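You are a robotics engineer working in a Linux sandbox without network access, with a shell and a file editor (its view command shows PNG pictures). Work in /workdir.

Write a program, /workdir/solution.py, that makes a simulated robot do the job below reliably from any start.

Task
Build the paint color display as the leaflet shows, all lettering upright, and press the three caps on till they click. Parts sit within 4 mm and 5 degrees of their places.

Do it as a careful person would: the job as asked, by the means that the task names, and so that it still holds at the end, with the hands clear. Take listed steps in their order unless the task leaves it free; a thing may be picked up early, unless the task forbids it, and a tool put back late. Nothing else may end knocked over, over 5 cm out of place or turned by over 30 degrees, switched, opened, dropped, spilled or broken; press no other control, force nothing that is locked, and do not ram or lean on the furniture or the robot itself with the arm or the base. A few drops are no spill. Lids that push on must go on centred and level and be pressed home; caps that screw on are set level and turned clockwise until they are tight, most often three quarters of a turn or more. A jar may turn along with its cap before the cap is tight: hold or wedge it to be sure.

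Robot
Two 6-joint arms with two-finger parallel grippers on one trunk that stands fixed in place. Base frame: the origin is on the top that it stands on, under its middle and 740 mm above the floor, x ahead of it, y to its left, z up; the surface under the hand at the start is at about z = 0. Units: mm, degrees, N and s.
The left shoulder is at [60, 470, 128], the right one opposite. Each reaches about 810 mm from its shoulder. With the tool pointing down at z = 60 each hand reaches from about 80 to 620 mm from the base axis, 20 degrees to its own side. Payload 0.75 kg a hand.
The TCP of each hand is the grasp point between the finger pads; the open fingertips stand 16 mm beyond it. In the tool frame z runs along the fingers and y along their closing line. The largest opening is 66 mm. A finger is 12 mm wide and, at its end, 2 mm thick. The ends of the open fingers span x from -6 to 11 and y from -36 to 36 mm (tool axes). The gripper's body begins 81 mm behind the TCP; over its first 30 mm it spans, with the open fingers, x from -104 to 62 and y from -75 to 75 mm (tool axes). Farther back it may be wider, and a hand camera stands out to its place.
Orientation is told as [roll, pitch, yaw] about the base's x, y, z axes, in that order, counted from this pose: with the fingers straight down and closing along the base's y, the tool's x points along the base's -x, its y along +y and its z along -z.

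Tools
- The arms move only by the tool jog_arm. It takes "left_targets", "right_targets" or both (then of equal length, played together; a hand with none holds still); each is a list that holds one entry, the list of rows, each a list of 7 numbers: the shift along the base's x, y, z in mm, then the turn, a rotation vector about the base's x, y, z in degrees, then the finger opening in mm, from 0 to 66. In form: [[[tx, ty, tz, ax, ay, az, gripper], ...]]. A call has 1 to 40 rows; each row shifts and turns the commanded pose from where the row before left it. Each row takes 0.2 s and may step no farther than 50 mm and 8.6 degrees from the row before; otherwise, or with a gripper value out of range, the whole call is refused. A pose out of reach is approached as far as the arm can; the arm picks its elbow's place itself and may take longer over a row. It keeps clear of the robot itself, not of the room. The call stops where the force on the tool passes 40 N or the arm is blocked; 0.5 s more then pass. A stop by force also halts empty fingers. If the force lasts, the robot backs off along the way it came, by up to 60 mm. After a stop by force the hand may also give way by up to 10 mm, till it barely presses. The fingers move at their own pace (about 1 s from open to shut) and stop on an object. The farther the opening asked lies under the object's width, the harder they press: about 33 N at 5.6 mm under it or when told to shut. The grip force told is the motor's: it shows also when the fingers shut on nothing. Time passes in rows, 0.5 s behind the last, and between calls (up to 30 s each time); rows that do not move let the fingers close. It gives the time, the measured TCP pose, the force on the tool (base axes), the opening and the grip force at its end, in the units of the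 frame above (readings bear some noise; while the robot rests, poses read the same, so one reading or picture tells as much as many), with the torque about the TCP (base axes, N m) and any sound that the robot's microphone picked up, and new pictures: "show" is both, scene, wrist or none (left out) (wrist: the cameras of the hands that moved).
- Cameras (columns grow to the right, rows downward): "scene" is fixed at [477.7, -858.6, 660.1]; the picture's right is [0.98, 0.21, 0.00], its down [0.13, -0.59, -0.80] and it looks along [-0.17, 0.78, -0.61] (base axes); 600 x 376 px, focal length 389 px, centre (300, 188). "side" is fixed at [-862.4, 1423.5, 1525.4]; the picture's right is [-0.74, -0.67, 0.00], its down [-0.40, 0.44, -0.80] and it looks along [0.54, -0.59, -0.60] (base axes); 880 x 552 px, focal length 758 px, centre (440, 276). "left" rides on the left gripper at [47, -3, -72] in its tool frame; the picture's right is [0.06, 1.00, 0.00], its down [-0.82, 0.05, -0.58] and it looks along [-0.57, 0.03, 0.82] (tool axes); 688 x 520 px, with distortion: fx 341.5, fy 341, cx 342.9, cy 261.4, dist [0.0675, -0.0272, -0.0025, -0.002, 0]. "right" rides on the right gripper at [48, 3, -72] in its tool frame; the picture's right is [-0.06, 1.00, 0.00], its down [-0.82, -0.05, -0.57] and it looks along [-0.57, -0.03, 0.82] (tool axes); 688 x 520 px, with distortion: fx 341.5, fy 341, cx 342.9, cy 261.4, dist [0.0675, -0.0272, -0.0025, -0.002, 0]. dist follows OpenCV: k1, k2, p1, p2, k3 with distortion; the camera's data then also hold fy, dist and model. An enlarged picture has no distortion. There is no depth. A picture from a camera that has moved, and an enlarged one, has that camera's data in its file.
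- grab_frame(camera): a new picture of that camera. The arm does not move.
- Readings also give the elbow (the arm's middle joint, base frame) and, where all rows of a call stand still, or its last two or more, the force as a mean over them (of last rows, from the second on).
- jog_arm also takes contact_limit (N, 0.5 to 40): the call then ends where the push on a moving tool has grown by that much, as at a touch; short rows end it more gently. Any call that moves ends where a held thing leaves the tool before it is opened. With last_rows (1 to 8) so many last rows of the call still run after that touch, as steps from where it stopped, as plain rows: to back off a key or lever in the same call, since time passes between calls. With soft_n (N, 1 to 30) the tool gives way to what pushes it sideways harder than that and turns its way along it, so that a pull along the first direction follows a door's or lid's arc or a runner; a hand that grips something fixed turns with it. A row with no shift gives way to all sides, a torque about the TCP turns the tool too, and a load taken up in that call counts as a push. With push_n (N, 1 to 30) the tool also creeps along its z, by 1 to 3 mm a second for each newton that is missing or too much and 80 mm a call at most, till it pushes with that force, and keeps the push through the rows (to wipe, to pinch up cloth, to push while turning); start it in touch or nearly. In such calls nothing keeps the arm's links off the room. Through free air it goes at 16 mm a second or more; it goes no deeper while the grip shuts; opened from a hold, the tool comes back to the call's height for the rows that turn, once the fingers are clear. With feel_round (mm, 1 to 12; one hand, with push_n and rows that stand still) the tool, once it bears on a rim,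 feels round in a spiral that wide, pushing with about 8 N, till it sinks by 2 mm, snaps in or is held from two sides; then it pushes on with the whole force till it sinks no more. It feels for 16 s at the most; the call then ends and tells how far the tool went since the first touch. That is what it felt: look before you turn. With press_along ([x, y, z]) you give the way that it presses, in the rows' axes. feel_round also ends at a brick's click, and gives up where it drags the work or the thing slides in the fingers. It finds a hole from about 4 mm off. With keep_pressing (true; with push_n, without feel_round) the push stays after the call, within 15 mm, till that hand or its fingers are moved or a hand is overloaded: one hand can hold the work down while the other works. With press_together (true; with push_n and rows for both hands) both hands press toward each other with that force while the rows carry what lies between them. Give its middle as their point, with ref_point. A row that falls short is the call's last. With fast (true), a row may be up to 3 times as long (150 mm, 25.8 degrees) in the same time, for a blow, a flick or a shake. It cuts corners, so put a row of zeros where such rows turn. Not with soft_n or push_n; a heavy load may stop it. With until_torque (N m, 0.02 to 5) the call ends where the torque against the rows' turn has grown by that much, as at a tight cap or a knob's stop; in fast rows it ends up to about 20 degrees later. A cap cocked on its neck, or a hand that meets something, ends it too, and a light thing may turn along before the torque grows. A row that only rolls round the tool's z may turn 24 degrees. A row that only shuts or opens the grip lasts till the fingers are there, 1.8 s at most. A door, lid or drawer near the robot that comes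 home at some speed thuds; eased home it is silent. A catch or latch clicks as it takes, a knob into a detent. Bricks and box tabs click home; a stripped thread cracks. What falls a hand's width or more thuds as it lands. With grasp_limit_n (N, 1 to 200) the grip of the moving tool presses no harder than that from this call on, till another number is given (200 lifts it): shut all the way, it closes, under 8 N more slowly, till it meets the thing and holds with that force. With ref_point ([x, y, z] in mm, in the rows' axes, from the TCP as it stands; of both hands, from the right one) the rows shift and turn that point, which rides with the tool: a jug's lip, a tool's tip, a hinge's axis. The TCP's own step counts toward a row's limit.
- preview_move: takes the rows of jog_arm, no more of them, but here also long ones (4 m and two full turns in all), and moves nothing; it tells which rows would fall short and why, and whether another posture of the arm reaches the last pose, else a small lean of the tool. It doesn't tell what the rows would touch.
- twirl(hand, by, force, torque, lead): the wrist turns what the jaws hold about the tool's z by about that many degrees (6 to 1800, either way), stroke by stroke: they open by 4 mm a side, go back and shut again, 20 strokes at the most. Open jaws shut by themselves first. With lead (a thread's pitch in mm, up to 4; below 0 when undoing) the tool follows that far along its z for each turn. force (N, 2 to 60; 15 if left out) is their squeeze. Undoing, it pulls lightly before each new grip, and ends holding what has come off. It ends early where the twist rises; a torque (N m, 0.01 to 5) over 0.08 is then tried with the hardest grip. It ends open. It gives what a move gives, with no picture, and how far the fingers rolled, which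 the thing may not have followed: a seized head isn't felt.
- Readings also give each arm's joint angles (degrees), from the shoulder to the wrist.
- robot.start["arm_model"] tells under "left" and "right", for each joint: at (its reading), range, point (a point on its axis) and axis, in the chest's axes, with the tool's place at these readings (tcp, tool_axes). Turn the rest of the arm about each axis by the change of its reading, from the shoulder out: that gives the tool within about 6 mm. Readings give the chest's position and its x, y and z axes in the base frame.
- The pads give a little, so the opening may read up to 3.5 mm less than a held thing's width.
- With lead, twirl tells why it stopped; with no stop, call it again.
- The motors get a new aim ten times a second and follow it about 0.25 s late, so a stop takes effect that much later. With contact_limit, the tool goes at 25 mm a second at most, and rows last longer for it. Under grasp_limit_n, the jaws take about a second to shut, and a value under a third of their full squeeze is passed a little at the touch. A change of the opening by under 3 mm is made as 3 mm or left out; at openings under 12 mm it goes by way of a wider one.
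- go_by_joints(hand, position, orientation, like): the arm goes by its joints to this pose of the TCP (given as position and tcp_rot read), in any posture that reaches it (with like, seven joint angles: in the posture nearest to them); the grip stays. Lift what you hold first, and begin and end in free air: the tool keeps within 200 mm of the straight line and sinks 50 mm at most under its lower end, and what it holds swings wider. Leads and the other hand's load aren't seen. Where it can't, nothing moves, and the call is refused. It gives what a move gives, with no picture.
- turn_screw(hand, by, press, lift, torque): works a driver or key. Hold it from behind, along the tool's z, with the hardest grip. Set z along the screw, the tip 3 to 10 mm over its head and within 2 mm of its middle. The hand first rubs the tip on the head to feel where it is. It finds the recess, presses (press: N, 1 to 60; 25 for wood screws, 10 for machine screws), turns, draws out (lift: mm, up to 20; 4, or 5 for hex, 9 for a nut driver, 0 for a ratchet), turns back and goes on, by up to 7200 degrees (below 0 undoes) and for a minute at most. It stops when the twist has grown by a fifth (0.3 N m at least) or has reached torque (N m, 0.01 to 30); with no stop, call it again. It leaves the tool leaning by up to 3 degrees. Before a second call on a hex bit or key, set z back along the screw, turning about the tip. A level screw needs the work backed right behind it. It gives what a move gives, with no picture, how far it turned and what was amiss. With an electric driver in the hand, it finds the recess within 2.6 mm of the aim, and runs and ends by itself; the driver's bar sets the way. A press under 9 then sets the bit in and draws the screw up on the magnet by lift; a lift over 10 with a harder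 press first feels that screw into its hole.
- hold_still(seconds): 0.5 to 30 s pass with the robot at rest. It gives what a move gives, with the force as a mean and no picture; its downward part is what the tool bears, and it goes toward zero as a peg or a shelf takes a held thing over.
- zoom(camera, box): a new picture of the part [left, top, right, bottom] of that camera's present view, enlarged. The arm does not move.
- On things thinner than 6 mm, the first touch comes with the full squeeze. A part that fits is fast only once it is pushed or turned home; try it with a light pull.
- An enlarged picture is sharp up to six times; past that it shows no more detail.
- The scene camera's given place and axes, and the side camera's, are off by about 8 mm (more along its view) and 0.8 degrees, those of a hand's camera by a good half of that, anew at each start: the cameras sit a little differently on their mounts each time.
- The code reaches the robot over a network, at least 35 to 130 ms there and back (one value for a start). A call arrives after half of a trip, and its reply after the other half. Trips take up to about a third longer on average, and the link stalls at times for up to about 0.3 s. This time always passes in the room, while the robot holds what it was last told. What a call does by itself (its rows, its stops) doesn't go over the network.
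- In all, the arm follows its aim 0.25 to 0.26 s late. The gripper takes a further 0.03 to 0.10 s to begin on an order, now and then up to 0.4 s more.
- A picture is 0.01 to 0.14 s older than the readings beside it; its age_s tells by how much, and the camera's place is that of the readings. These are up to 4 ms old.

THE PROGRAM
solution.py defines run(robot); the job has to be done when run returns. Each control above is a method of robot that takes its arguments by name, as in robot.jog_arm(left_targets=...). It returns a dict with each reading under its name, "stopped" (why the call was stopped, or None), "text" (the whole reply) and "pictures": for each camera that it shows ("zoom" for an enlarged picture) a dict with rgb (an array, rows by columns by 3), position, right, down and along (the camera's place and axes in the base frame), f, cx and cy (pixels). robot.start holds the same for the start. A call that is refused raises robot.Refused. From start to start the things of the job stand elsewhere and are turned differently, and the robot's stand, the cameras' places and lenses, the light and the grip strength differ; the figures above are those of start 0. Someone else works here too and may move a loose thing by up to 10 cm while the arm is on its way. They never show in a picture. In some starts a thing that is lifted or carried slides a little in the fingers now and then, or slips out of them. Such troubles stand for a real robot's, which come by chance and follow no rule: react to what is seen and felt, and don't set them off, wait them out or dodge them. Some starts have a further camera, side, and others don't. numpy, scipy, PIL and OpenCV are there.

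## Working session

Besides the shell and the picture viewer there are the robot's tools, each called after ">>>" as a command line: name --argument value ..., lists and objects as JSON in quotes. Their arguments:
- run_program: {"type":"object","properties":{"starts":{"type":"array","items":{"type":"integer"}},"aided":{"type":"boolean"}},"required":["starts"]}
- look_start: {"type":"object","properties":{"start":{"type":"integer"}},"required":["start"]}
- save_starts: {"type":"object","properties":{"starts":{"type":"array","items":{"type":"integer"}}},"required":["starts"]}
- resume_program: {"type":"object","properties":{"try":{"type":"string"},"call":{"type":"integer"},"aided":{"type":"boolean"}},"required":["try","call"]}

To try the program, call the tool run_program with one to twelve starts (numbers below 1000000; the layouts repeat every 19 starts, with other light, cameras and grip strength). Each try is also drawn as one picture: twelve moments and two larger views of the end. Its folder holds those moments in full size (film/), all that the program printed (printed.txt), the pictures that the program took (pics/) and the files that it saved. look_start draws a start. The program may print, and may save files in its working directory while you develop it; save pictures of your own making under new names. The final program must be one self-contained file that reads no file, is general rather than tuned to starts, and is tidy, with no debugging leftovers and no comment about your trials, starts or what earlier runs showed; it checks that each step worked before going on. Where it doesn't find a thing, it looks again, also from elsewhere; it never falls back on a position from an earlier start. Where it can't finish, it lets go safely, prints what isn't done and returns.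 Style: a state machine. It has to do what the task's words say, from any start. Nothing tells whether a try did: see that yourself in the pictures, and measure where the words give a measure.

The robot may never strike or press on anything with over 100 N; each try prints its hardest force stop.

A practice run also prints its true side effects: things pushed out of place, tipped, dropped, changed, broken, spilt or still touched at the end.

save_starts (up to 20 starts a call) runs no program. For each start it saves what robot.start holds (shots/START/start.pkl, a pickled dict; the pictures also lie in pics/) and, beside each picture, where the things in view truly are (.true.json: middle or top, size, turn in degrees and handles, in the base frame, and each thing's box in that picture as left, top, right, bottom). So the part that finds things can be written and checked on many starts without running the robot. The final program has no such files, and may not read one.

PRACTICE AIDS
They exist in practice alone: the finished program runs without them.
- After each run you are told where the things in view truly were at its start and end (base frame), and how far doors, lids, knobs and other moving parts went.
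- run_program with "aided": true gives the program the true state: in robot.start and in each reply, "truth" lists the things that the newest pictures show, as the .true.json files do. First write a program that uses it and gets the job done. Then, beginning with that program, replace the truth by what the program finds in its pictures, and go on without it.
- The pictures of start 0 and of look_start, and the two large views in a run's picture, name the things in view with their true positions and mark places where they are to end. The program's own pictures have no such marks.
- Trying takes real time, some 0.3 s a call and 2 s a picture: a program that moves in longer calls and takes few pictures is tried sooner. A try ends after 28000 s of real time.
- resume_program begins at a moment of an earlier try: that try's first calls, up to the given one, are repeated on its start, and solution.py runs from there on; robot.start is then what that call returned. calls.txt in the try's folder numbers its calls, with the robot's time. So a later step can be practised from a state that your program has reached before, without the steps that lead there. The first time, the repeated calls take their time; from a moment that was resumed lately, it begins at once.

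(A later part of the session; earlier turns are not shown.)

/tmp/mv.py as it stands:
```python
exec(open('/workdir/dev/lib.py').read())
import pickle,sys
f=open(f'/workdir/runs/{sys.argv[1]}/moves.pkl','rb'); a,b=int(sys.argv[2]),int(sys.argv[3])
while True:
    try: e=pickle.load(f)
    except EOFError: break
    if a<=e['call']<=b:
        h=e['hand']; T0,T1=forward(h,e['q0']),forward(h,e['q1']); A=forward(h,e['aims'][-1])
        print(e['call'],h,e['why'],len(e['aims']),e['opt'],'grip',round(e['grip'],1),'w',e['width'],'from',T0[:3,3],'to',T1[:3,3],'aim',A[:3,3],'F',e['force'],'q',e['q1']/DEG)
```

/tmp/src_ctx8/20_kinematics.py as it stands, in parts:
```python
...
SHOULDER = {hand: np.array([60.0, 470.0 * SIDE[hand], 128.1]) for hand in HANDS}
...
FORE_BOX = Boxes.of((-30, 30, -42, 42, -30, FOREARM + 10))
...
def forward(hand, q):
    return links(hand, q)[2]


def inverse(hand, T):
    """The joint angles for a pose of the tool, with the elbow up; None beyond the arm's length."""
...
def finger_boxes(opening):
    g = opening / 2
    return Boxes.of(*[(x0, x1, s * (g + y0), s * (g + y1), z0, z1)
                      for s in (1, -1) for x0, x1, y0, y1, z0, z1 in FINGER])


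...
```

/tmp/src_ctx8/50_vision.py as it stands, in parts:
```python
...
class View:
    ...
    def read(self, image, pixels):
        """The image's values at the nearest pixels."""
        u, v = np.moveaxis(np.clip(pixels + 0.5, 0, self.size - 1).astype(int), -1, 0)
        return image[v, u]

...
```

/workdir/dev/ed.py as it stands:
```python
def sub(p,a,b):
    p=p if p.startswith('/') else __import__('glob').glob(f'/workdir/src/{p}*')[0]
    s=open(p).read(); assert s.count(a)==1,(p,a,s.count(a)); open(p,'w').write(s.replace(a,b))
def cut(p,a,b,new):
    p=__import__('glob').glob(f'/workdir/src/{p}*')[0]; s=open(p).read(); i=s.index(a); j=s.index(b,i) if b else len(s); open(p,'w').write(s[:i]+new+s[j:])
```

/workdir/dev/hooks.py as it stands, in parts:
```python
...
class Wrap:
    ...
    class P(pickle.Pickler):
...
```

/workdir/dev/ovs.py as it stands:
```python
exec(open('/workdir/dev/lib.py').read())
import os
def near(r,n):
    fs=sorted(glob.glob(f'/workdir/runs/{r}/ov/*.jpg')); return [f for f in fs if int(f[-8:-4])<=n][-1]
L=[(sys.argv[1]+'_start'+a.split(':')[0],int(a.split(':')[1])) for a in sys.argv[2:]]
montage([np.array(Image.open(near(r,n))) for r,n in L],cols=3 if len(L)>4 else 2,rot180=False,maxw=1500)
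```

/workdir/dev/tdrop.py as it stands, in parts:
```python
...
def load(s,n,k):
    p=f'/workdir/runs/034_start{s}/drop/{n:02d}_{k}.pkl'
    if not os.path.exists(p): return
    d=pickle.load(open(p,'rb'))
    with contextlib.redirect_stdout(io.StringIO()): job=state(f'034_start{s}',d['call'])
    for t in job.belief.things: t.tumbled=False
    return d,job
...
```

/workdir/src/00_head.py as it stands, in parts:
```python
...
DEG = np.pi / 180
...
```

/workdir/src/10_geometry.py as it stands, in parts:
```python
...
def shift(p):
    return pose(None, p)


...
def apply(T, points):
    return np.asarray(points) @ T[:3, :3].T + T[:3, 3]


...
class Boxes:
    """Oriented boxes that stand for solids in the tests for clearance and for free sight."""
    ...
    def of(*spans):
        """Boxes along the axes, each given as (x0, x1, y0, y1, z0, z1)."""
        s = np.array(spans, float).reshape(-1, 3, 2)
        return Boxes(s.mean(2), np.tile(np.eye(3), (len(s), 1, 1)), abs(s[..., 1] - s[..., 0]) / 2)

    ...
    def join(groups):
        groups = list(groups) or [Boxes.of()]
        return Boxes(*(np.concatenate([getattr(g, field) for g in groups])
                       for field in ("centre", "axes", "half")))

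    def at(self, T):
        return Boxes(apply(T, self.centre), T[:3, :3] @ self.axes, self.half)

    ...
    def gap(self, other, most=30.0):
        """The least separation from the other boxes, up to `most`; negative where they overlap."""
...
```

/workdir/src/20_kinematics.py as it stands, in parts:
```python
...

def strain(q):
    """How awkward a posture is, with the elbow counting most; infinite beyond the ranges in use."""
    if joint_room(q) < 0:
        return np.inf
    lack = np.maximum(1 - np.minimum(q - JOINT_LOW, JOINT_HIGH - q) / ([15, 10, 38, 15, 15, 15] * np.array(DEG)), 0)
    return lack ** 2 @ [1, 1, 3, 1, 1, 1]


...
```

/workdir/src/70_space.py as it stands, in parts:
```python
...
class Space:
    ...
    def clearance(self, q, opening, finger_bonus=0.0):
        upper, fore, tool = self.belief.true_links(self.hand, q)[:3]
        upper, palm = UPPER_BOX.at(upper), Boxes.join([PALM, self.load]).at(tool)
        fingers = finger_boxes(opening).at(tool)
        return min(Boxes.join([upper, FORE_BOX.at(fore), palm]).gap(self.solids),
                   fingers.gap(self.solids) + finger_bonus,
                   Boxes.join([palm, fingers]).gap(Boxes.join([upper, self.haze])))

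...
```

```bash
cd /workdir; cat > /tmp/t4.py <<'E'
exec(open('/workdir/dev/lib.py').read())
from scipy.optimize import least_squares
D=pickle.load(open('/tmp/D.pkl','rb')); S=SHOULDER['left']*[1,1,0]
Ts=[shift(-S)@T for k,T in D if k[4]==24]; K=[k for k,T in D if k[4]==24]
for q in [[-42.68,-6.83,145.87,21.22,71.04,-153.12],[-42.42,-5.3,146.8,21.9,68.2,26.01],[-40.62,-10.7,147.08,22.45,72.53,-150.65],[-27.41,-14.73,144.92,15.35,78.91,-107.81],[-37.88,-7.6,147.72,23.41,69.46,29.2],[-29.93,-17.23,145.25,15.67,78.62,-135.19],[-67.44,-16.33,149.8,-23.82,71.62,14.68]]:
    Ts.append(shift(-S)@forward('left',np.array(q)*DEG)); K.append('real')
Ts=np.array(Ts)
def room(p,T):
    z0,z1=p[:2]; P=p[2:].reshape(-1,4); pts=np.vstack([P[:,:3],P[:,:3]*[1,-1,1]]); R=np.r_[P[:,3],P[:,3]]
    W=np.einsum('nij,kj->nki',T[:,:3,:3],pts)+T[:,None,:3,3]; W[...,2]-=np.clip(W[...,2],z0,z1)
    return (np.linalg.norm(W,axis=2)-R)
rng=np.random.default_rng(0); best=None
for n in (2,3,4):
  best=None
  for it in range(25):
    p0=np.r_[50,70,np.array([[0,30,5,120],[0,55,-90,130],[45,0,-85,120],[0,0,-180,130]][:n]).ravel()]+rng.normal(0,10,2+4*n)
    r=least_squares(lambda p:np.r_[room(p,Ts).min(1),0.03*(p-p0)],p0,loss='soft_l1',f_scale=3)
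    if best is None or r.cost<best.cost: best=r
  e=room(best.x,Ts).min(1); print(n,np.round(best.x[:2]),np.round(best.x[2:]).reshape(-1,4).tolist(),'rms',e.std(),'max',e.max(),e.min(),'real',e[-7:])
E
python /tmp/t4.py
```

```text
2 [63. 63.] [[6.0, 30.0, 1.0, 125.0], [167.0, 166.0, -85.0, 170.0]] rms 7.525816923895493 max 11.254546832743756 -29.941580101915577 real [ -0.7  -27.51  -6.87 -23.78 -15.45 -20.12 -29.94]
3 [60. 56.] [[-3.0, 21.0, 4.0, 130.0], [-3.0, 67.0, -34.0, 105.0], [134.0, 134.0, -84.0, 143.0]] rms 6.467320339266433 max 8.71619152010598 -26.41961451890093 real [ -3.62 -18.63  -7.95 -18.27  -7.77 -18.88 -26.42]
4 [54. 44.] [[-25.0, 3.0, 6.0, 145.0], [-13.0, 26.0, -60.0, 156.0], [177.0, -118.0, -74.0, 123.0], [-4.0, 5.0, -174.0, 120.0]] rms 5.556094089012625 max 11.408826339671577 -23.845609245957277 real [ -9.19  -3.73 -11.08  -7.99  -8.48 -16.05   0.13]
```

```bash
cd /workdir; cat >> /tmp/t2.py <<'E'
print('----')
def fr(q,y=33,z=6,zc=58):
    T=shift(-SHOULDER['left']*[1,1,0])@forward('left',np.array(q)*DEG); return np.linalg.norm(apply(T,[(0,y,z),(0,-y,z)])-[0,0,zc],axis=1).min()
print('bad',sorted(round(fr(r[-1])) for r in rows if r[0]))
print('ok',sorted((round(fr(r[-1])),r[1][-4:],r[2]) for r in rows if not r[0])[:50])
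D=pickle.load(open('/tmp/D.pkl','rb'))
print('prev',sorted(round(fr(inverse('left',T)/DEG)) for k,T in D if k[4]==24))
E
python /tmp/t2.py | sed -n '/----/,$p'
```

```text
----
bad [98, 100, 109, 110, 114, 116, 116, 119, 122, 125, 144]
ok [(105, 'rt65', 82), (110, 'rt84', 364), (110, 'rt84', 402), (111, 'rt84', 375), (116, 'rt84', 346), (116, 'rt84', 384), (119, 'rt84', 355), (119, 'rt84', 393), (121, 'rt57', 393), (121, 'rt84', 416), (122, 'rt84', 418), (122, 'rt94', 431), (122, 'rt94', 432), (122, 'rt94', 433), (123, 'rt86', 525), (124, 'rt65', 333), (124, 'rt84', 348), (124, 'rt84', 349), (124, 'rt84', 350), (124, 'rt84', 353), (124, 'rt84', 368), (124, 'rt84', 386), (124, 'rt84', 387), (124, 'rt84', 388), (124, 'rt84', 391), (124, 'rt92', 528), (124, 'rt94', 430), (125, 'rt84', 370), (126, 'rt65', 327), (126, 'rt84', 407), (126, 'rt84', 408), (126, 'rt84', 411), (127, 'rt84', 369), (127, 'rt84', 417), (127, 'rt92', 524), (128, 'rt84', 406), (129, 'rt57', 391), (129, 'rt57', 392), (129, 'rt65', 331), (129, 'rt65', 332), (129, 'rt84', 357), (129, 'rt84', 358), (129, 'rt84', 359), (129, 'rt84', 362), (129, 'rt84', 395), (129, 'rt84', 396), (129, 'rt84', 397), (129, 'rt84', 415), (130, 'rt57', 387), (130, 'rt57', 388)]
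prev [97, 107, 119, 119, 119, 119, 119, 119, 120, 121, 122, 125, 125, 125, 126, 126, 126, 127, 127, 127, 127, 127, 128, 128, 128, 129, 129, 129, 130, 130, 130, 130, 131, 131, 132, 133, 134, 134, 134, 134, 136, 136, 136, 138, 141, 143, 144, 145, 145, 146, 147, 147, 148, 150, 151, 162, 162, 162, 162, 162, 163, 169, 173, 173, 174, 176, 177, 185, 185, 209, 209, 213, 213]
```

```bash
cd /workdir; python - <<'E'
exec(open('dev/ed.py').read())
sub('70','''        fingers = finger_boxes(opening).at(tool)
        return min(Boxes.join([upper, FORE_BOX.at(fore), palm]).gap(self.solids),
''','''        fingers = finger_boxes(opening).at(tool)
        return min(Boxes.join([upper, FORE_BOX.at(fore), palm]).gap(self.solids), foot_room(self.hand, tool),
''')
sub('20','''def strain(q):''','''def foot_room(hand, tool):
    """How far the fingertips are from the zone round the arm's foot that the robot keeps them out of."""
    return np.linalg.norm(apply(tool, [(0, -33, 6), (0, 33, 6)]) - (SHOULDER[hand] - 70 * Z), axis=1).min() - 113


def strain(q):''')
E
f() { grep -v '^ *$' runs/038_start$1/printed.txt | awk -F'[][ ]' -v a=$2 -v b=$3 '/^\[/{n=$2} n>=a && n<=b' | grep -v TRUTH | cut -c1-200; }; f 86 660 712; echo; f 90 655 735
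```

```text
[667 1387s] aligned 0.41 h 8.8 sd [0.54 0.46 0.56]
[669 1388s]   pic663 left f482 plinth:0.79/1.3/0.6mm post:0.68/0.5/0.1mm rail:0.64/0.2/0.1mm
[669 1388s] seen: depth 7.0 [ 0.19 -0.08 -7.   -0.36 -0.03 -6.92]
[669 1388s]   pic669 left f503 plinth:0.79/0.4/0.1mm post:0.71/0.2/0.0mm rail:0.57/0.8/0.2mm
[670 1391s] down: height 1.0 release 0.0
[673 1396s] STATE check 11 rail cpu 160
[674 1396s] among 0 [1.   0.92 0.52]
[674 1396s] among 5 [0.99 0.93 0.63]
[674 1396s] among 10 [0.95 0.97 0.59]
[674 1396s] among 15 [0.93 0.95 0.33]
[674 1396s] among 20 [0.89 0.91 0.28]
[674 1396s] among 25 [0.87 0.88 0.3 ]
[677 1401s]   pic674 left f500 plinth:0.78/0.2/0.2mm post:0.76/0.7/0.2mm post:0.72/0.4/0.0mm post:0.83/0.2/0.1mm
[677 1401s] among 0 [1.   0.86 0.73]
[677 1401s] among 5 [0.93 0.82 0.72]
[677 1401s] among 10 [0.82 0.88 0.71]
[677 1401s] among 15 [0.71 0.84 0.41]
[677 1401s] CHECK [-0.23  0.01 -0.17  0.11  0.14  0.08]
[677 1401s]   pic677 left f423 plinth:0.72/0.3/0.2mm post:0.83/0.5/0.0mm post:0.78/0.6/0.2mm post:0.86/0.4/0.1mm rail:0.73/0.4/0.3mm
[677 1401s] STATE pick 12 cap cap 0.8 Rx0p30 seat  cpu 164
[682 1412s]   pic681 right f342 right:0.96/0.1 holder:0.82/0.9/1.1mm cap:0.64/1.4/0.5mm cap:0.67/0.5/0.1mm
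the right hand met something on its way to the cap
[684 1418s]   pic682 right f1480 cap:0.52/0.1/0.1mm
[684 1418s] STATE recover 12 cap cpu 165
[685 1420s] STATE pick 12 cap cap 0.8 Rx0p30 seat  cpu 167
[691 1438s]   pic690 right f342 right:0.99/0.1 plinth:0.78/0.8/1.0mm sign:0.59/2.3/1.5mm cap:0.68/0.5/0.2mm cap:0.74/1.0/0.2mm cap:0.80/0.7/0.1mm
[697 1450s]   pic691 right f1469 !cap:0.41/0.3/0.0mm
[697 1450s] STATE hover 12 cap cap 0.5 Rx-1p30 seat  cpu 169
[705 1472s]   pic702 scene f2627 post:0.67/1.6/0.4mm rail:0.84/0.9/0.2mm cap:0.90/0.4/0.6mm
[708 1480s]   pic705 left f1187 post:0.71/0.4/0.6mm post:0.91/0.6/0.3mm rail:0.75/2.1/0.7mm cap:0.77/0.6/0.2mm
[708 1480s] in hand [-0.21  0.    0.07] [0.06 0.05 0.02]
[708 1480s]   pic708 left f1110 post:0.72/0.8/1.4mm post:0.60/0.6/0.0mm post:0.77/0.6/0.1mm rail:0.65/1.4/0.4mm cap:0.53/1.0/0.3mm

[660 1379s] STATE pick 12 cap cap 0.3 Lx0p0 seat  cpu 173
[668 1413s]   pic667 left f342 left:0.97/0.1 plinth:0.89/0.2/0.2mm cap:0.82/0.3/0.6mm cap:0.82/0.2/0.1mm
the fingers missed the cap
[674 1423s]   pic668 left f1358 !cap:0.46/0.2/0.1mm
[674 1423s] STATE recover 12 cap cpu 174
[675 1426s] STATE pick 12 cap cap 0.3 Lx0p0 seat  cpu 184
[680 1444s]   pic679 left f342 left:0.86/0.2 plinth:0.52/0.5/0.5mm holder:0.55/1.9/1.4mm sign:0.49/3.0/1.4mm !cap:0.18/0.4/0.1mm !cap:0.00/0.0/0.0mm !cap:0.18/0.4/0.1mm !cap:0.00/0.0/0.0mm
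[681 1444s]   pic680 left f1178 
[684 1449s]   pic681 left f1373 !cap:0.00/0.0/0.0mm
[685 1449s]   pic684 left f342 left:0.82/0.2 plinth:0.59/0.5/0.4mm holder:0.66/1.5/0.5mm post:0.87/1.5/0.4mm !sign:0.45/0.5/0.1mm !cap:0.04/0.1/0.0mm sign:0.75/1.5/14.8mm cap:0.67/1.2/54.9mm cap:0.67/
[685 1449s]   pic685 left f2025 !cap:0.48/0.3/0.1mm
[685 1449s] STATE pick 12 cap cap 0.6 Lx0p15 seat  cpu 195
[689 1466s]   pic688 left f342 left:0.98/0.1 plinth:0.80/0.5/0.6mm cap:0.80/1.2/0.7mm cap:0.82/0.3/0.1mm
the left hand met something on its way to the cap
[691 1472s]   pic689 left f1321 cap:0.62/0.3/0.1mm
[691 1472s] STATE recover 12 cap cpu 196
[692 1474s] STATE pick 12 cap cap 0.8 Lx0p30 seat  cpu 205
[697 1489s]   pic696 left f342 left:0.99/0.1 plinth:0.62/1.0/1.1mm !cap:0.31/0.7/0.1mm !cap:0.31/0.7/0.1mm
[700 1496s]   pic697 left f1383 !cap:0.15/0.1/0.0mm
[701 1496s]   pic700 left f342 left:0.86/0.1 plinth:0.64/1.8/2.1mm holder:0.52/3.7/2.3mm post:0.60/0.3/0.1mm red:0.80/0.5/0.1mm !cap:0.16/0.6/0.1mm !cap:0.16/0.6/0.1mm
[705 1510s]   pic701 left f1741 !cap:0.17/0.1/0.0mm
[706 1510s]   pic705 left f342 left:0.95/0.1 plinth:0.70/1.2/1.8mm holder:0.70/3.0/1.8mm leaflet:0.88/0.2/0.1mm !post:0.39/2.1/0.9mm post:0.70/1.8/1.1mm !black:0.47/0.5/0.2mm blue:0.57/0.3/0.1mm green
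[709 1521s]   pic706 left f1878 cap:0.49/0.4/0.1mm
[710 1521s]   pic709 left f342 left:0.99/0.1 plinth:0.59/0.6/0.5mm !sign:0.00/0.0/0.1mm cap:0.50/1.7/0.9mm !sign:0.00/0.0/0.1mm cap:0.53/0.5/0.2mm
the left hand met something on its way to the cap
[712 1527s]   pic710 left f1432 !cap:0.42/0.3/0.0mm
[712 1527s] STATE recover 12 cap cpu 209
[713 1530s] STATE pick 12 cap cap 0.8 Lx0p15 seat  cpu 218
[718 1549s]   pic717 left f342 left:0.85/0.1 plinth:0.66/0.7/0.6mm holder:0.68/1.3/0.4mm leaflet:0.65/0.4/0.1mm post:0.71/0.8/0.3mm !black:0.45/0.9/0.2mm blue:0.50/0.2/0.1mm !cap:0.31/1.1/0.3mm !black
[724 1562s]   pic718 left f1396 !cap:0.42/0.4/0.1mm
[724 1562s] STATE hover 12 cap cap 0.0 Lx0p15 seat  cpu 219
[731 1580s]   pic727 scene f2362 post:0.83/0.7/0.2mm rail:0.79/1.1/0.1mm cap:0.82/0.3/0.4mm
[735 1593s]   pic731 right f1321 post:0.69/1.1/1.5mm rail:0.74/2.5/1.0mm cap:0.81/0.6/0.5mm
[735 1593s] in hand [-0.36 -0.01  0.02] [ 0.01 -0.37  0.01]
[735 1593s]   pic735 right f1168 post:0.80/0.6/0.6mm rail:0.64/1.7/0.6mm cap:0.64/0.8/0.3mm
```

```bash
cd /workdir; python /tmp/mv.py 038_start86 678 686 | cut -c1-220; echo; python /tmp/mv.py 038_start90 664 724 | cut -c1-220 | grep -E "take|align|swing"; python dev/ovs.py 038 86:681 86:690 90:667 90:679 90:684 90:688 90:696 90:709 90:717
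```

```text
678 right follow<sweep 22 {} grip 36.5 w 36.8 from [ 389.45 -126.21  226.18] to [ 410.84 -461.11   78.34] aim [ 417.07 -457.91   89.6 ] F [3.5, -0.8, 0.0] q [-14.59   5.38 118.75  34.02  60.15  70.21]
679 right _nudge<relax 3 {} grip 36.5 w 36.8 from [ 410.84 -461.11   78.34] to [ 411.93 -466.02   80.85] aim [ 420.2  -463.44   87.82] F [-1.6, 0.6, -0.8] q [-15.36   5.4  118.16  33.81  60.84  69.31]
680 right set_grip<go_with 2 {} grip 66.0 w 65.8 from [ 411.93 -466.02   80.85] to [ 412.26 -466.31   81.06] aim [ 420.2  -463.44   87.82] F [-2.4, 0.1, 0.0] q [-15.39   5.4  118.11  33.8   60.83  69.31]
683 right set_grip<take 2 {} grip 37.0 w 36.8 from [ 412.26 -466.31   81.06] to [ 412.91 -466.7    81.71] aim [ 420.2  -463.44   87.82] F [-2.3, 1.9, -0.6] q [-15.53   5.41 118.02  34.02  60.89  69.03]
684 right follow<take 15 {} grip 37.0 w 36.8 from [ 412.91 -466.7    81.71] to [ 418.07 -430.4    17.71] aim [ 422.36 -424.72   18.65] F [0.3, -1.1, 1.6] q [ -9.43  13.34 122.38  40.58  48.75  66.33]
685 right follow<slide 10 {} grip 37.0 w 36.8 from [ 418.07 -430.4    17.71] to [ 417.71 -435.33   61.92] aim [ 427.08 -432.55   78.16] F [-0.3, 0.2, -2.7] q [-10.48   7.79 119.61  36.7   56.15  71.92]
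686 right follow<sweep 51 {} grip 37.0 w 36.8 from [ 417.71 -435.33   61.92] to [ 189.33 -197.42   78.09] aim [ 194.42 -190.37   80.11] F [-1.8, -1.6, 0.4] q [ 77.73   8.99 113.46 -20.46  78.5  -34.77]

669 left set_grip<take 2 {} grip 37.0 w 37.0 from [240.8  -13.19  88.61] to [240.6  -13.01  88.6 ] aim [243.39 -18.63 106.22] F [1.3, -3.9, -0.2] q [-69.18  35.02  64.84  -0.84  80.33 130.18]
670 left follow<take 14 {} grip 37.0 w 37.0 from [240.6  -13.01  88.6 ] to [240.57 -13.47  22.39] aim [242.9  -17.86  26.4 ] F [1.3, -1.5, 1.9] q [-69.23  39.2   70.47  -0.8   70.92 130.47]
671 left _nudge<align 3 {} grip 37.0 w 37.0 from [240.57 -13.47  22.39] to [242.59 -16.25  20.7 ] aim [245.8  -23.94  38.4 ] F [1.9, -3.7, 0.4] q [-69.27  39.22  70.76  -0.42  69.5  130.24]
672 left _nudge<swing 3 {} grip 37.0 w 37.0 from [242.59 -16.25  20.7 ] to [242.89 -17.36  25.71] aim [246.26 -25.91  50.63] F [2.8, -5.9, -0.9] q [-69.27  38.62  70.85  -0.46  69.35 130.25]
673 left set_grip<take 2 {} grip 0.0 w 0.0 from [242.89 -17.36  25.71] to [243.01 -17.89  25.82] aim [246.26 -25.91  50.63] F [2.1, -6.1, -1.3] q [-69.29  38.56  70.93  -0.42  69.11 130.23]
674 left set_grip<take 2 {} grip 37.0 w 37.0 from [243.01 -17.89  25.82] to [242.91 -17.86  26.1 ] aim [246.26 -25.91  50.63] F [1.8, -3.5, -2.4] q [-69.3   38.51  70.97  -0.43  69.1  130.23]
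690 left set_grip<take 2 {} grip 37.0 w 37.0 from [254.57 -53.58  81.91] to [254.19 -53.08  79.03] aim [256.79 -59.36 102.66] F [1.7, -4.4, 0.3] q [-74.48  43.28  53.    13.8   81.35  99.06]
691 left follow<take 14 {} grip 37.0 w 37.0 from [254.19 -53.08  79.03] to [271.4  -54.08  20.02] aim [276.45 -59.6   25.11] F [0.2, -1.4, 1.6] q [-72.77  47.85  55.91  14.08  73.9   97.05]
711 left set_grip<take 2 {} grip 37.0 w 37.0 from [238.1  -44.19  81.82] to [237.98 -43.52  81.91] aim [241.38 -49.5   98.35] F [1.1, 0.2, -0.2] q [-80.21  32.06  76.33  30.06  61.64  99.7 ]
712 left follow<take 15 {} grip 37.0 w 37.0 from [237.98 -43.52  81.91] to [273.51 -52.12  16.49] aim [279.05 -60.68  25.1 ] F [-2.2, 4.4, 0.4] q [-76.13  39.77  75.71  30.99  52.99 102.61]
719 left set_grip<take 2 {} grip 37.0 w 37.0 from [259.5  -47.37  80.82] to [259.41 -47.47  80.81] aim [262.48 -53.87 102.37] F [1.6, -5.4, 0.5] q [-72.82  38.16  61.81  11.39  72.8  -60.13]
720 left follow<take 14 {} grip 37.0 w 37.0 from [259.41 -47.47  80.81] to [279.18 -55.83  22.7 ] aim [285.12 -63.58  30.88] F [-2.9, 4.9, 0.5] q [-71.29  44.9   60.92  12.2   67.06 -63.43]
721 left _nudge<align 3 {} grip 37.0 w 37.0 from [279.18 -55.83  22.7 ] to [280.87 -56.75  21.22] aim [283.95 -65.62  42.25] F [1.9, -5.4, 0.2] q [-71.26  44.87  61.36  12.63  66.06 -63.79]
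722 left _nudge<swing 3 {} grip 37.0 w 37.0 from [280.87 -56.75  21.22] to [280.66 -56.81  26.01] aim [284.13 -66.03  54.79] F [2.7, -6.8, -0.3] q [-71.28  44.21  61.7   12.63  65.94 -63.91]
723 left set_grip<take 2 {} grip 0.0 w 21.8 from [280.66 -56.81  26.01] to [280.57 -56.83  26.32] aim [284.13 -66.03  54.79] F [2.0, -4.8, -0.8] q [-71.28  44.16  61.73  12.61  65.93 -64.01]
```

View /tmp/m.png

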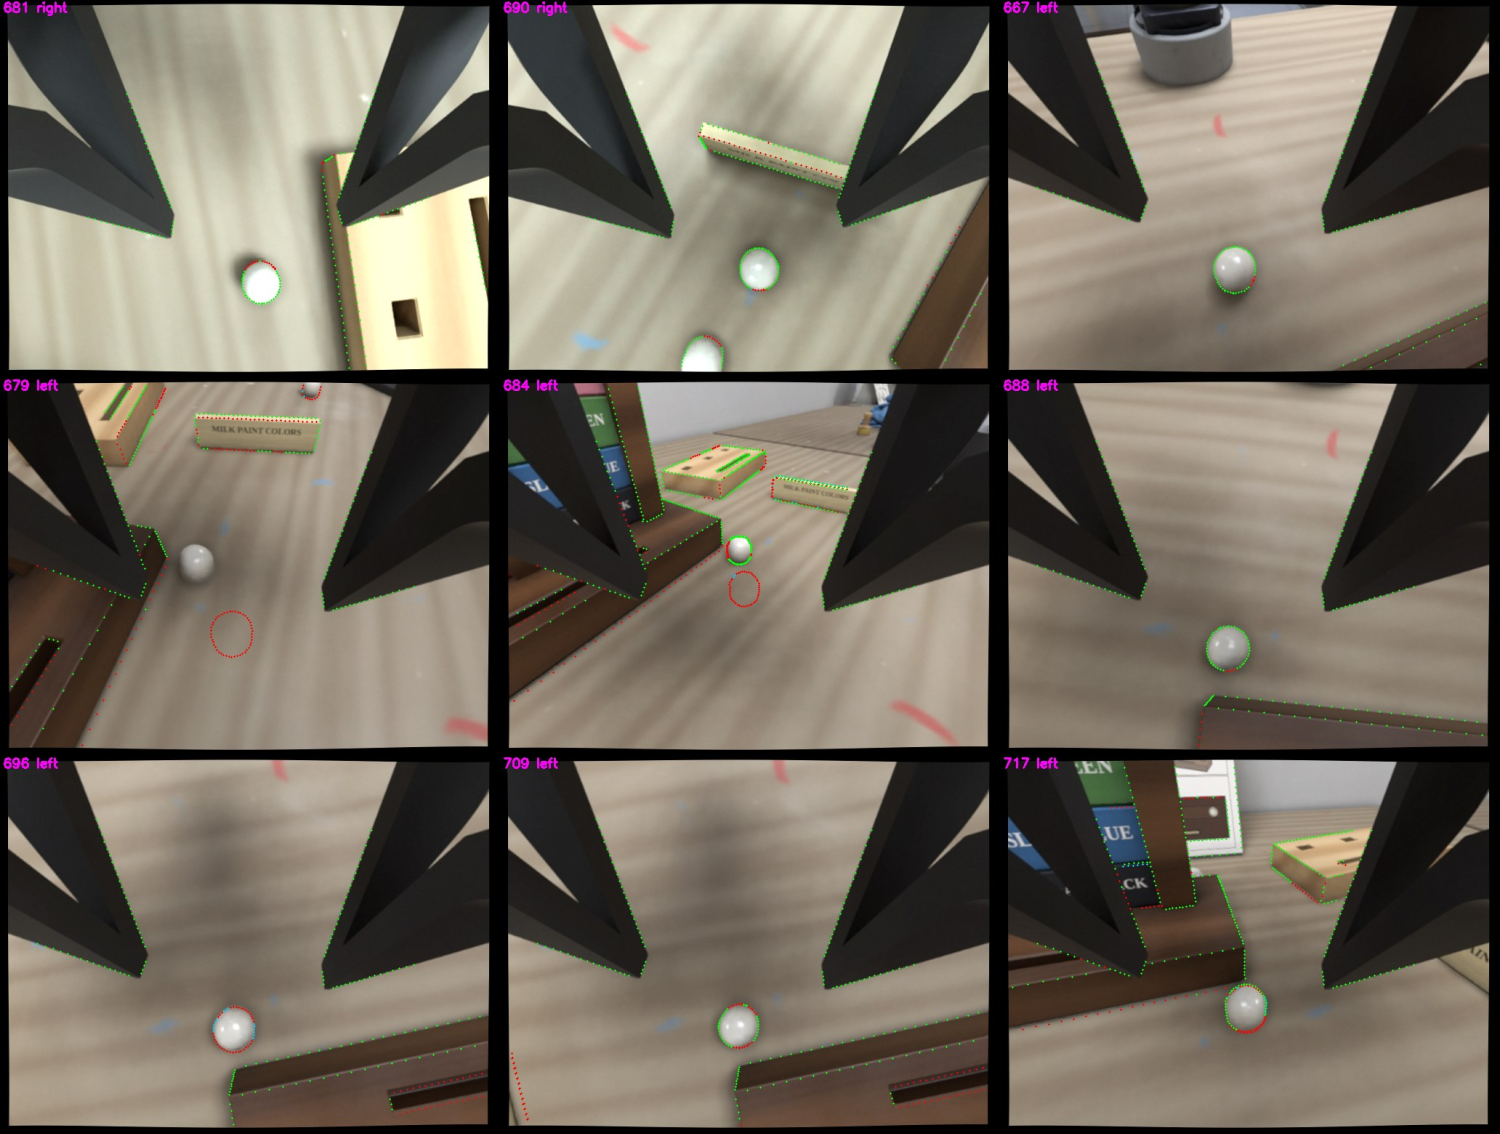

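```bash
cd /workdir; f() { grep -v '^ *$' runs/038_start$1/printed.txt | awk -F'[][ ]' -v a=$2 -v b=$3 '/^\[/{n=$2} n>=a && n<=b' | grep -v -e TRUTH -e among | cut -c1-220; }; f 92 338 400; echo; f 93 476 600
```

```text
[338 634s] STATE check 4 black cpu 86
[342 640s]   pic339 right f1321 plinth:0.67/0.9/0.8mm post:0.54/0.4/0.1mm !post:0.29/1.7/0.7mm
[342 640s] CHECK [ 0.01 -0.06 -0.7  -1.16 -0.79 -0.35]
[342 640s]   pic342 right f635 plinth:0.72/0.8/0.6mm post:0.73/0.3/0.2mm post:0.65/0.5/0.2mm black:0.62/1.5/0.7mm
[342 640s] STATE drag 5 orange cpu 94
[347 656s]   pic346 left f342 left:0.87/0.1 tray:0.56/1.3/1.4mm orange:0.60/2.9/19.1mm green:0.86/1.2/0.5mm white:0.49/0.6/0.6mm pink:0.92/1.9/1.5mm rail:0.78/0.6/0.2mm orange:0.90/1.0/1.0mm
no way to move the orange
[347 656s]   pic347 left f793 orange:0.83/0.4/0.2mm
[347 656s] STATE recover 5 orange cpu 96
[347 656s] STATE pick 5 orange orange 1.2 Lx-10p12 seat  cpu 97
[351 663s]   pic350 left f342 left:0.98/0.0 plinth:0.88/1.2/2.6mm tray:0.62/1.7/0.6mm orange:0.61/2.5/1.0mm blue:0.89/1.2/0.5mm green:0.60/1.3/0.3mm rail:0.79/0.7/0.2mm orange:0.61/0.5/0.0mm
[356 674s]   pic351 left f617 orange:0.58/0.2/0.2mm
[356 674s] STATE hover 5 orange orange 0.7 Lx-10p12 seat  cpu 98
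[363 690s]   pic360 scene f2502 plinth:0.63/1.2/0.4mm !post:0.10/0.0/0.0mm !post:0.15/0.6/0.2mm !post:0.31/1.9/0.5mm orange:0.79/2.9/3.9mm
[367 704s]   pic363 right f548 post:0.76/1.0/1.0mm post:0.62/1.0/0.2mm orange:0.54/3.8/2.5mm
[368 704s]   pic367 right f736 plinth:0.87/0.3/0.5mm post:0.77/1.2/0.6mm post:0.73/0.6/0.2mm !orange:0.11/1.3/0.5mm
[368 704s] in hand [0.43 0.04 0.45] [ 0.01 -0.79 -0.27]
[368 704s]   pic368 right f342 right:0.72/0.3 plinth:0.61/0.8/0.2mm tray:0.64/2.4/1.3mm post:0.78/0.5/0.1mm post:0.73/0.8/0.0mm !red:0.45/1.0/0.1mm !black:0.31/1.2/0.7mm green:0.53/1.0/0.3mm white:0.58/1.1/0.4mm pink:0.6
[375 713s] aligned 0.33 h 11.6 sd [0.69 0.52 0.64]
[377 714s]   pic373 right f861 plinth:0.86/0.5/0.1mm post:0.77/0.7/0.1mm post:0.70/0.3/0.0mm !orange:0.08/0.8/0.3mm
[377 714s] seen: depth -1.2 [-0.26 -0.43  1.14 -0.09 -0.39  1.32]
[379 716s]   pic377 right f920 plinth:0.84/1.1/0.2mm post:0.69/1.2/0.1mm post:0.74/0.4/0.0mm !orange:0.13/1.2/0.6mm
[379 716s] seen: depth -1.3 [ 0.11 -1.19  1.34  0.21 -1.16  1.21]
the orange did not enter
[379 716s]   pic379 right f915 plinth:0.83/0.7/0.1mm post:0.68/1.8/0.2mm !post:0.24/0.6/0.1mm !orange:0.13/1.3/0.6mm
[379 716s] STATE recover 5 orange cpu 103
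[382 719s]   pic381 scene f1231 plinth:0.55/0.1/0.4mm !post:0.14/0.5/0.7mm !post:0.36/2.0/2.6mm post:0.62/1.7/0.6mm
[383 719s]   pic382 side f3627 plinth:0.51/1.1/0.2mm post:0.57/0.8/0.6mm !post:0.11/0.3/0.1mm
[384 719s]   pic383 left f348 plinth:0.64/4.6/5.6mm !post:0.21/0.5/0.3mm
[384 719s]   pic384 right f348 plinth:0.61/0.6/0.1mm post:0.81/0.4/0.1mm post:0.78/2.4/0.6mm
[384 719s] STATE hover 5 orange orange 0.7 Lx-10p12 seat  cpu 104
[392 741s]   pic389 scene f2502 plinth:0.84/0.3/0.1mm !post:0.06/0.1/0.0mm !post:0.10/0.4/0.1mm post:0.50/1.7/0.2mm orange:0.65/3.3/3.1mm
[396 758s]   pic392 right f693 post:0.73/1.1/1.2mm post:0.68/2.2/0.6mm orange:0.83/3.6/3.3mm
[396 758s] in hand [-2.58 -0.6  -0.64] [-0.15 -0.7   0.29]
[396 758s]   pic396 right f608 plinth:0.79/0.4/0.7mm post:0.74/1.3/0.7mm post:0.77/1.9/0.8mm orange:0.60/2.6/2.5mm

[477 894s] STATE check 8 green cpu 113
[478 894s] CHECK [-0.18  0.49  0.65 -0.24  0.45  0.61]
[478 894s]   pic478 right f651 plinth:0.55/0.5/0.4mm post:0.85/0.5/0.2mm post:0.69/0.9/0.2mm post:0.81/0.6/0.2mm green:0.63/1.1/0.8mm
[478 894s] STATE pick 9 white white 0.8 Lx-10p12 seat  cpu 115
[484 908s]   pic483 left f342 left:0.96/0.1 plinth:0.61/0.4/0.7mm tray:0.88/1.3/0.4mm white:0.59/0.6/0.2mm !rail:0.47/0.9/0.3mm
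[485 908s]   pic484 left f564 
[488 914s]   pic485 left f660 white:0.93/0.2/0.2mm
[489 914s]   pic488 left f342 left:0.84/0.1 tray:0.77/0.5/0.4mm !white:0.43/1.1/1.1mm !white:0.43/1.1/1.1mm
[492 921s]   pic489 left f855 !white:0.81/2.5/6.6mm
[493 921s]   pic492 left f342 left:0.98/0.1 plinth:0.85/1.1/2.3mm tray:0.81/1.8/0.9mm leaflet:0.85/0.2/0.1mm white:0.78/1.4/4.4mm !pink:0.24/0.7/0.2mm pink:0.92/0.5/3.1mm white:0.81/0.4/0.2mm
the white is not where it was
[493 921s]   pic493 left f855 !white:0.77/0.6/0.5mm
[493 921s] STATE recover 9 white cpu 118
[493 921s] STATE search 9 white cpu 118
[497 926s]   pic496 left f342 left:0.98/0.1 plinth:0.66/0.5/0.7mm tray:0.81/1.4/0.7mm leaflet:0.86/0.1/0.0mm
[497 926s] REFOUND white [239. 425.  19.] t3 nearest ('white sample slat', [242.0, 424.0, 22.0], 0)
[500 937s]   pic497 left f684 white:0.75/0.3/11.5mm
[503 944s]   pic500 right f342 right:0.79/0.3 plinth:0.71/0.8/1.2mm tray:0.78/0.7/0.4mm post:0.71/1.4/0.5mm white:0.85/1.8/4.4mm
[506 950s]   pic503 left f342 left:0.95/0.1 tray:0.84/0.3/0.3mm !white:0.45/0.8/0.2mm !white:0.45/0.8/0.2mm
[511 966s]   pic506 right f342 right:0.79/0.2 plinth:0.92/0.5/0.7mm tray:0.80/1.3/0.6mm post:0.49/0.4/0.1mm post:0.65/0.7/0.3mm yellow:0.90/1.2/0.6mm white:0.81/0.6/0.2mm rail:0.77/2.2/0.6mm
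[512 966s]   pic511 scene f516 plinth:0.61/0.8/0.2mm tray:0.84/1.0/0.1mm holder:0.79/0.1/0.0mm leaflet:0.86/0.2/0.0mm post:0.52/0.1/0.0mm post:0.51/0.3/0.0mm sign:0.58/0.1/0.0mm !black:0.40/0.4/0.3mm !green:0.32/0.5/0.3m
[513 966s]   pic512 scene f3083 
[514 966s]   pic513 side f758 plinth:0.74/0.1/0.0mm tray:0.88/0.5/0.1mm holder:0.75/0.8/0.1mm leaflet:0.86/0.2/0.0mm post:0.68/0.5/0.1mm post:0.57/0.6/0.1mm post:0.54/0.3/0.1mm blue:0.50/0.2/0.1mm yellow:0.73/0.2/0.0mm g
[517 979s]   pic514 side f4540 
[520 987s]   pic517 right f342 right:0.91/0.3 plinth:0.78/0.9/1.9mm holder:0.94/1.8/0.6mm leaflet:0.93/0.1/0.1mm !cap:0.45/1.4/0.5mm !cap:0.39/1.3/0.7mm cap:0.64/0.3/1.0mm !cap:0.39/1.3/0.7mm
[521 987s]   pic520 right f342 right:0.89/0.2 plinth:0.66/1.2/2.5mm tray:0.84/0.5/0.2mm holder:0.76/0.9/0.4mm leaflet:0.73/0.2/0.0mm post:0.79/1.0/0.2mm post:0.56/0.9/0.1mm post:0.87/0.4/0.0mm sign:0.56/0.8/0.2mm red:0.6
[524 994s]   pic521 right f1170 
[527 1002s]   pic524 right f342 right:0.94/0.2 plinth:0.66/0.3/0.4mm holder:0.86/1.3/0.6mm leaflet:0.84/0.3/0.1mm post:0.63/0.9/0.2mm sign:0.60/0.6/0.2mm black:0.87/0.6/0.2mm green:0.56/0.5/0.0mm cap:0.58/0.4/0.1mm cap:0
[530 1007s]   pic527 right f342 right:0.93/0.2 plinth:0.69/0.2/0.5mm holder:0.88/1.3/0.6mm
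[533 1011s]   pic530 right f342 right:0.93/0.2 holder:0.83/0.8/1.3mm
[536 1016s]   pic533 right f342 right:0.96/0.2 holder:0.84/0.4/0.3mm
[541 1026s]   pic536 right f342 right:0.96/0.2 holder:0.96/0.4/0.2mm leaflet:0.83/0.4/0.3mm
[544 1030s]   pic541 left f342 left:0.92/0.1 plinth:0.76/0.6/0.9mm tray:0.87/1.2/0.5mm holder:0.54/0.3/0.1mm leaflet:0.92/0.1/0.0mm post:0.78/1.2/0.2mm post:0.71/0.3/0.0mm post:0.72/1.1/0.1mm red:0.80/0.5/0.1mm black:0.8
[547 1037s]   pic544 left f342 left:0.93/0.1 plinth:0.76/0.7/0.5mm tray:0.92/1.2/0.4mm leaflet:0.80/0.3/0.1mm post:0.70/1.2/0.2mm post:0.70/0.6/0.1mm post:0.77/0.5/0.0mm !red:0.39/0.3/0.1mm !black:0.30/0.1/0.0mm orange:0
[548 1037s]   pic547 left f342 left:0.95/0.1 plinth:0.63/0.7/1.5mm tray:0.92/0.6/0.4mm post:0.55/0.5/0.1mm red:0.68/1.0/0.2mm orange:0.88/0.5/0.1mm white:0.69/0.7/0.1mm pink:0.78/1.0/0.4mm rail:0.55/1.5/0.3mm
[551 1045s]   pic548 left f1901 
[552 1045s]   pic551 left f342 left:0.91/0.1 plinth:0.78/0.6/0.9mm tray:0.95/0.8/0.3mm leaflet:0.92/0.0/0.0mm post:0.67/0.1/0.0mm post:0.59/0.3/0.0mm !orange:0.43/0.6/0.2mm yellow:0.63/0.6/0.1mm white:0.73/0.6/0.1mm pink
[555 1053s]   pic552 left f1690 
[558 1058s]   pic555 left f342 left:0.98/0.1 tray:0.94/0.2/0.1mm white:0.68/0.1/0.0mm
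[561 1064s]   pic558 left f342 left:0.98/0.0 tray:0.93/0.5/0.6mm
[563 1069s]   pic561 left f342 left:0.91/0.1 plinth:0.70/0.3/0.3mm tray:0.95/0.2/0.1mm holder:0.85/1.4/1.0mm leaflet:0.82/0.3/0.1mm post:0.75/0.1/0.0mm pink:0.69/2.1/0.5mm rail:0.86/0.8/0.2mm
[563 1069s] STATE pick 9 white white 0.9 Lx0p12 seat  cpu 161
[567 1076s]   pic566 left f342 left:0.96/0.0 plinth:0.62/0.7/0.9mm tray:0.89/0.6/0.2mm white:0.55/1.0/0.2mm rail:0.61/0.6/0.1mm
[568 1076s]   pic567 left f556 
[571 1084s]   pic568 left f660 white:0.91/0.7/2.2mm
[572 1084s]   pic571 left f342 left:0.88/0.1 tray:0.76/0.4/0.4mm !white:0.42/0.8/0.6mm rail:0.67/0.5/0.2mm !white:0.42/0.8/0.6mm
[575 1094s]   pic572 left f836 !white:0.87/2.7/7.3mm
[576 1094s]   pic575 left f342 left:0.97/0.1 plinth:0.68/1.0/1.7mm tray:0.69/2.9/1.3mm white:0.90/2.2/6.4mm pink:0.52/1.2/0.3mm white:0.90/0.1/0.1mm
the white is not where it was
[576 1094s]   pic576 left f740 !white:0.93/0.4/0.4mm
[576 1094s] STATE recover 9 white cpu 169
[576 1094s] STATE search 9 white cpu 169
[582 1109s]   pic579 left f342 left:0.97/0.0 tray:0.79/0.8/0.6mm
[583 1109s]   pic582 right f342 right:0.90/0.1 plinth:0.70/0.6/0.7mm tray:0.81/1.5/0.9mm post:0.77/0.7/0.1mm !orange:0.29/0.2/0.0mm yellow:0.63/0.3/0.0mm rail:0.70/0.4/0.1mm !orange:0.30/0.2/0.0mm
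[583 1109s] REFOUND white [237. 425.  19.] t0 nearest ('white sample slat', [242.0, 424.0, 22.0], 0)
[586 1116s]   pic583 right f1828 white:0.63/0.8/6.8mm
[589 1120s]   pic586 left f342 left:0.97/0.0 tray:0.81/0.4/0.3mm !white:0.45/3.0/3.2mm !white:0.45/3.0/3.2mm
[590 1120s]   pic589 right f342 right:0.84/0.2 plinth:0.69/0.4/0.2mm tray:0.83/1.1/0.3mm post:0.74/0.7/0.1mm !orange:0.27/0.1/0.0mm yellow:0.57/0.3/0.0mm white:0.77/0.6/0.2mm rail:0.71/0.3/0.1mm !orange:0.27/0.1/0.0mm
[595 1135s]   pic590 right f1807 
[596 1135s]   pic595 scene f516 plinth:0.65/0.4/0.1mm tray:0.84/0.7/0.1mm holder:0.78/0.1/0.0mm leaflet:0.86/0.2/0.0mm post:0.52/0.1/0.0mm post:0.53/0.2/0.0mm sign:0.58/0.1/0.0mm !black:0.30/0.1/0.0mm !green:0.28/0.1/0.0
[597 1135s]   pic596 scene f3083 
[598 1135s]   pic597 side f758 plinth:0.72/0.3/0.0mm tray:0.88/0.3/0.0mm holder:0.79/0.5/0.0mm leaflet:0.86/0.1/0.0mm post:0.68/0.3/0.1mm post:0.64/0.3/0.0mm post:0.54/0.2/0.0mm yellow:0.72/0.2/0.0mm green:0.61/0.3/0.1mm
```

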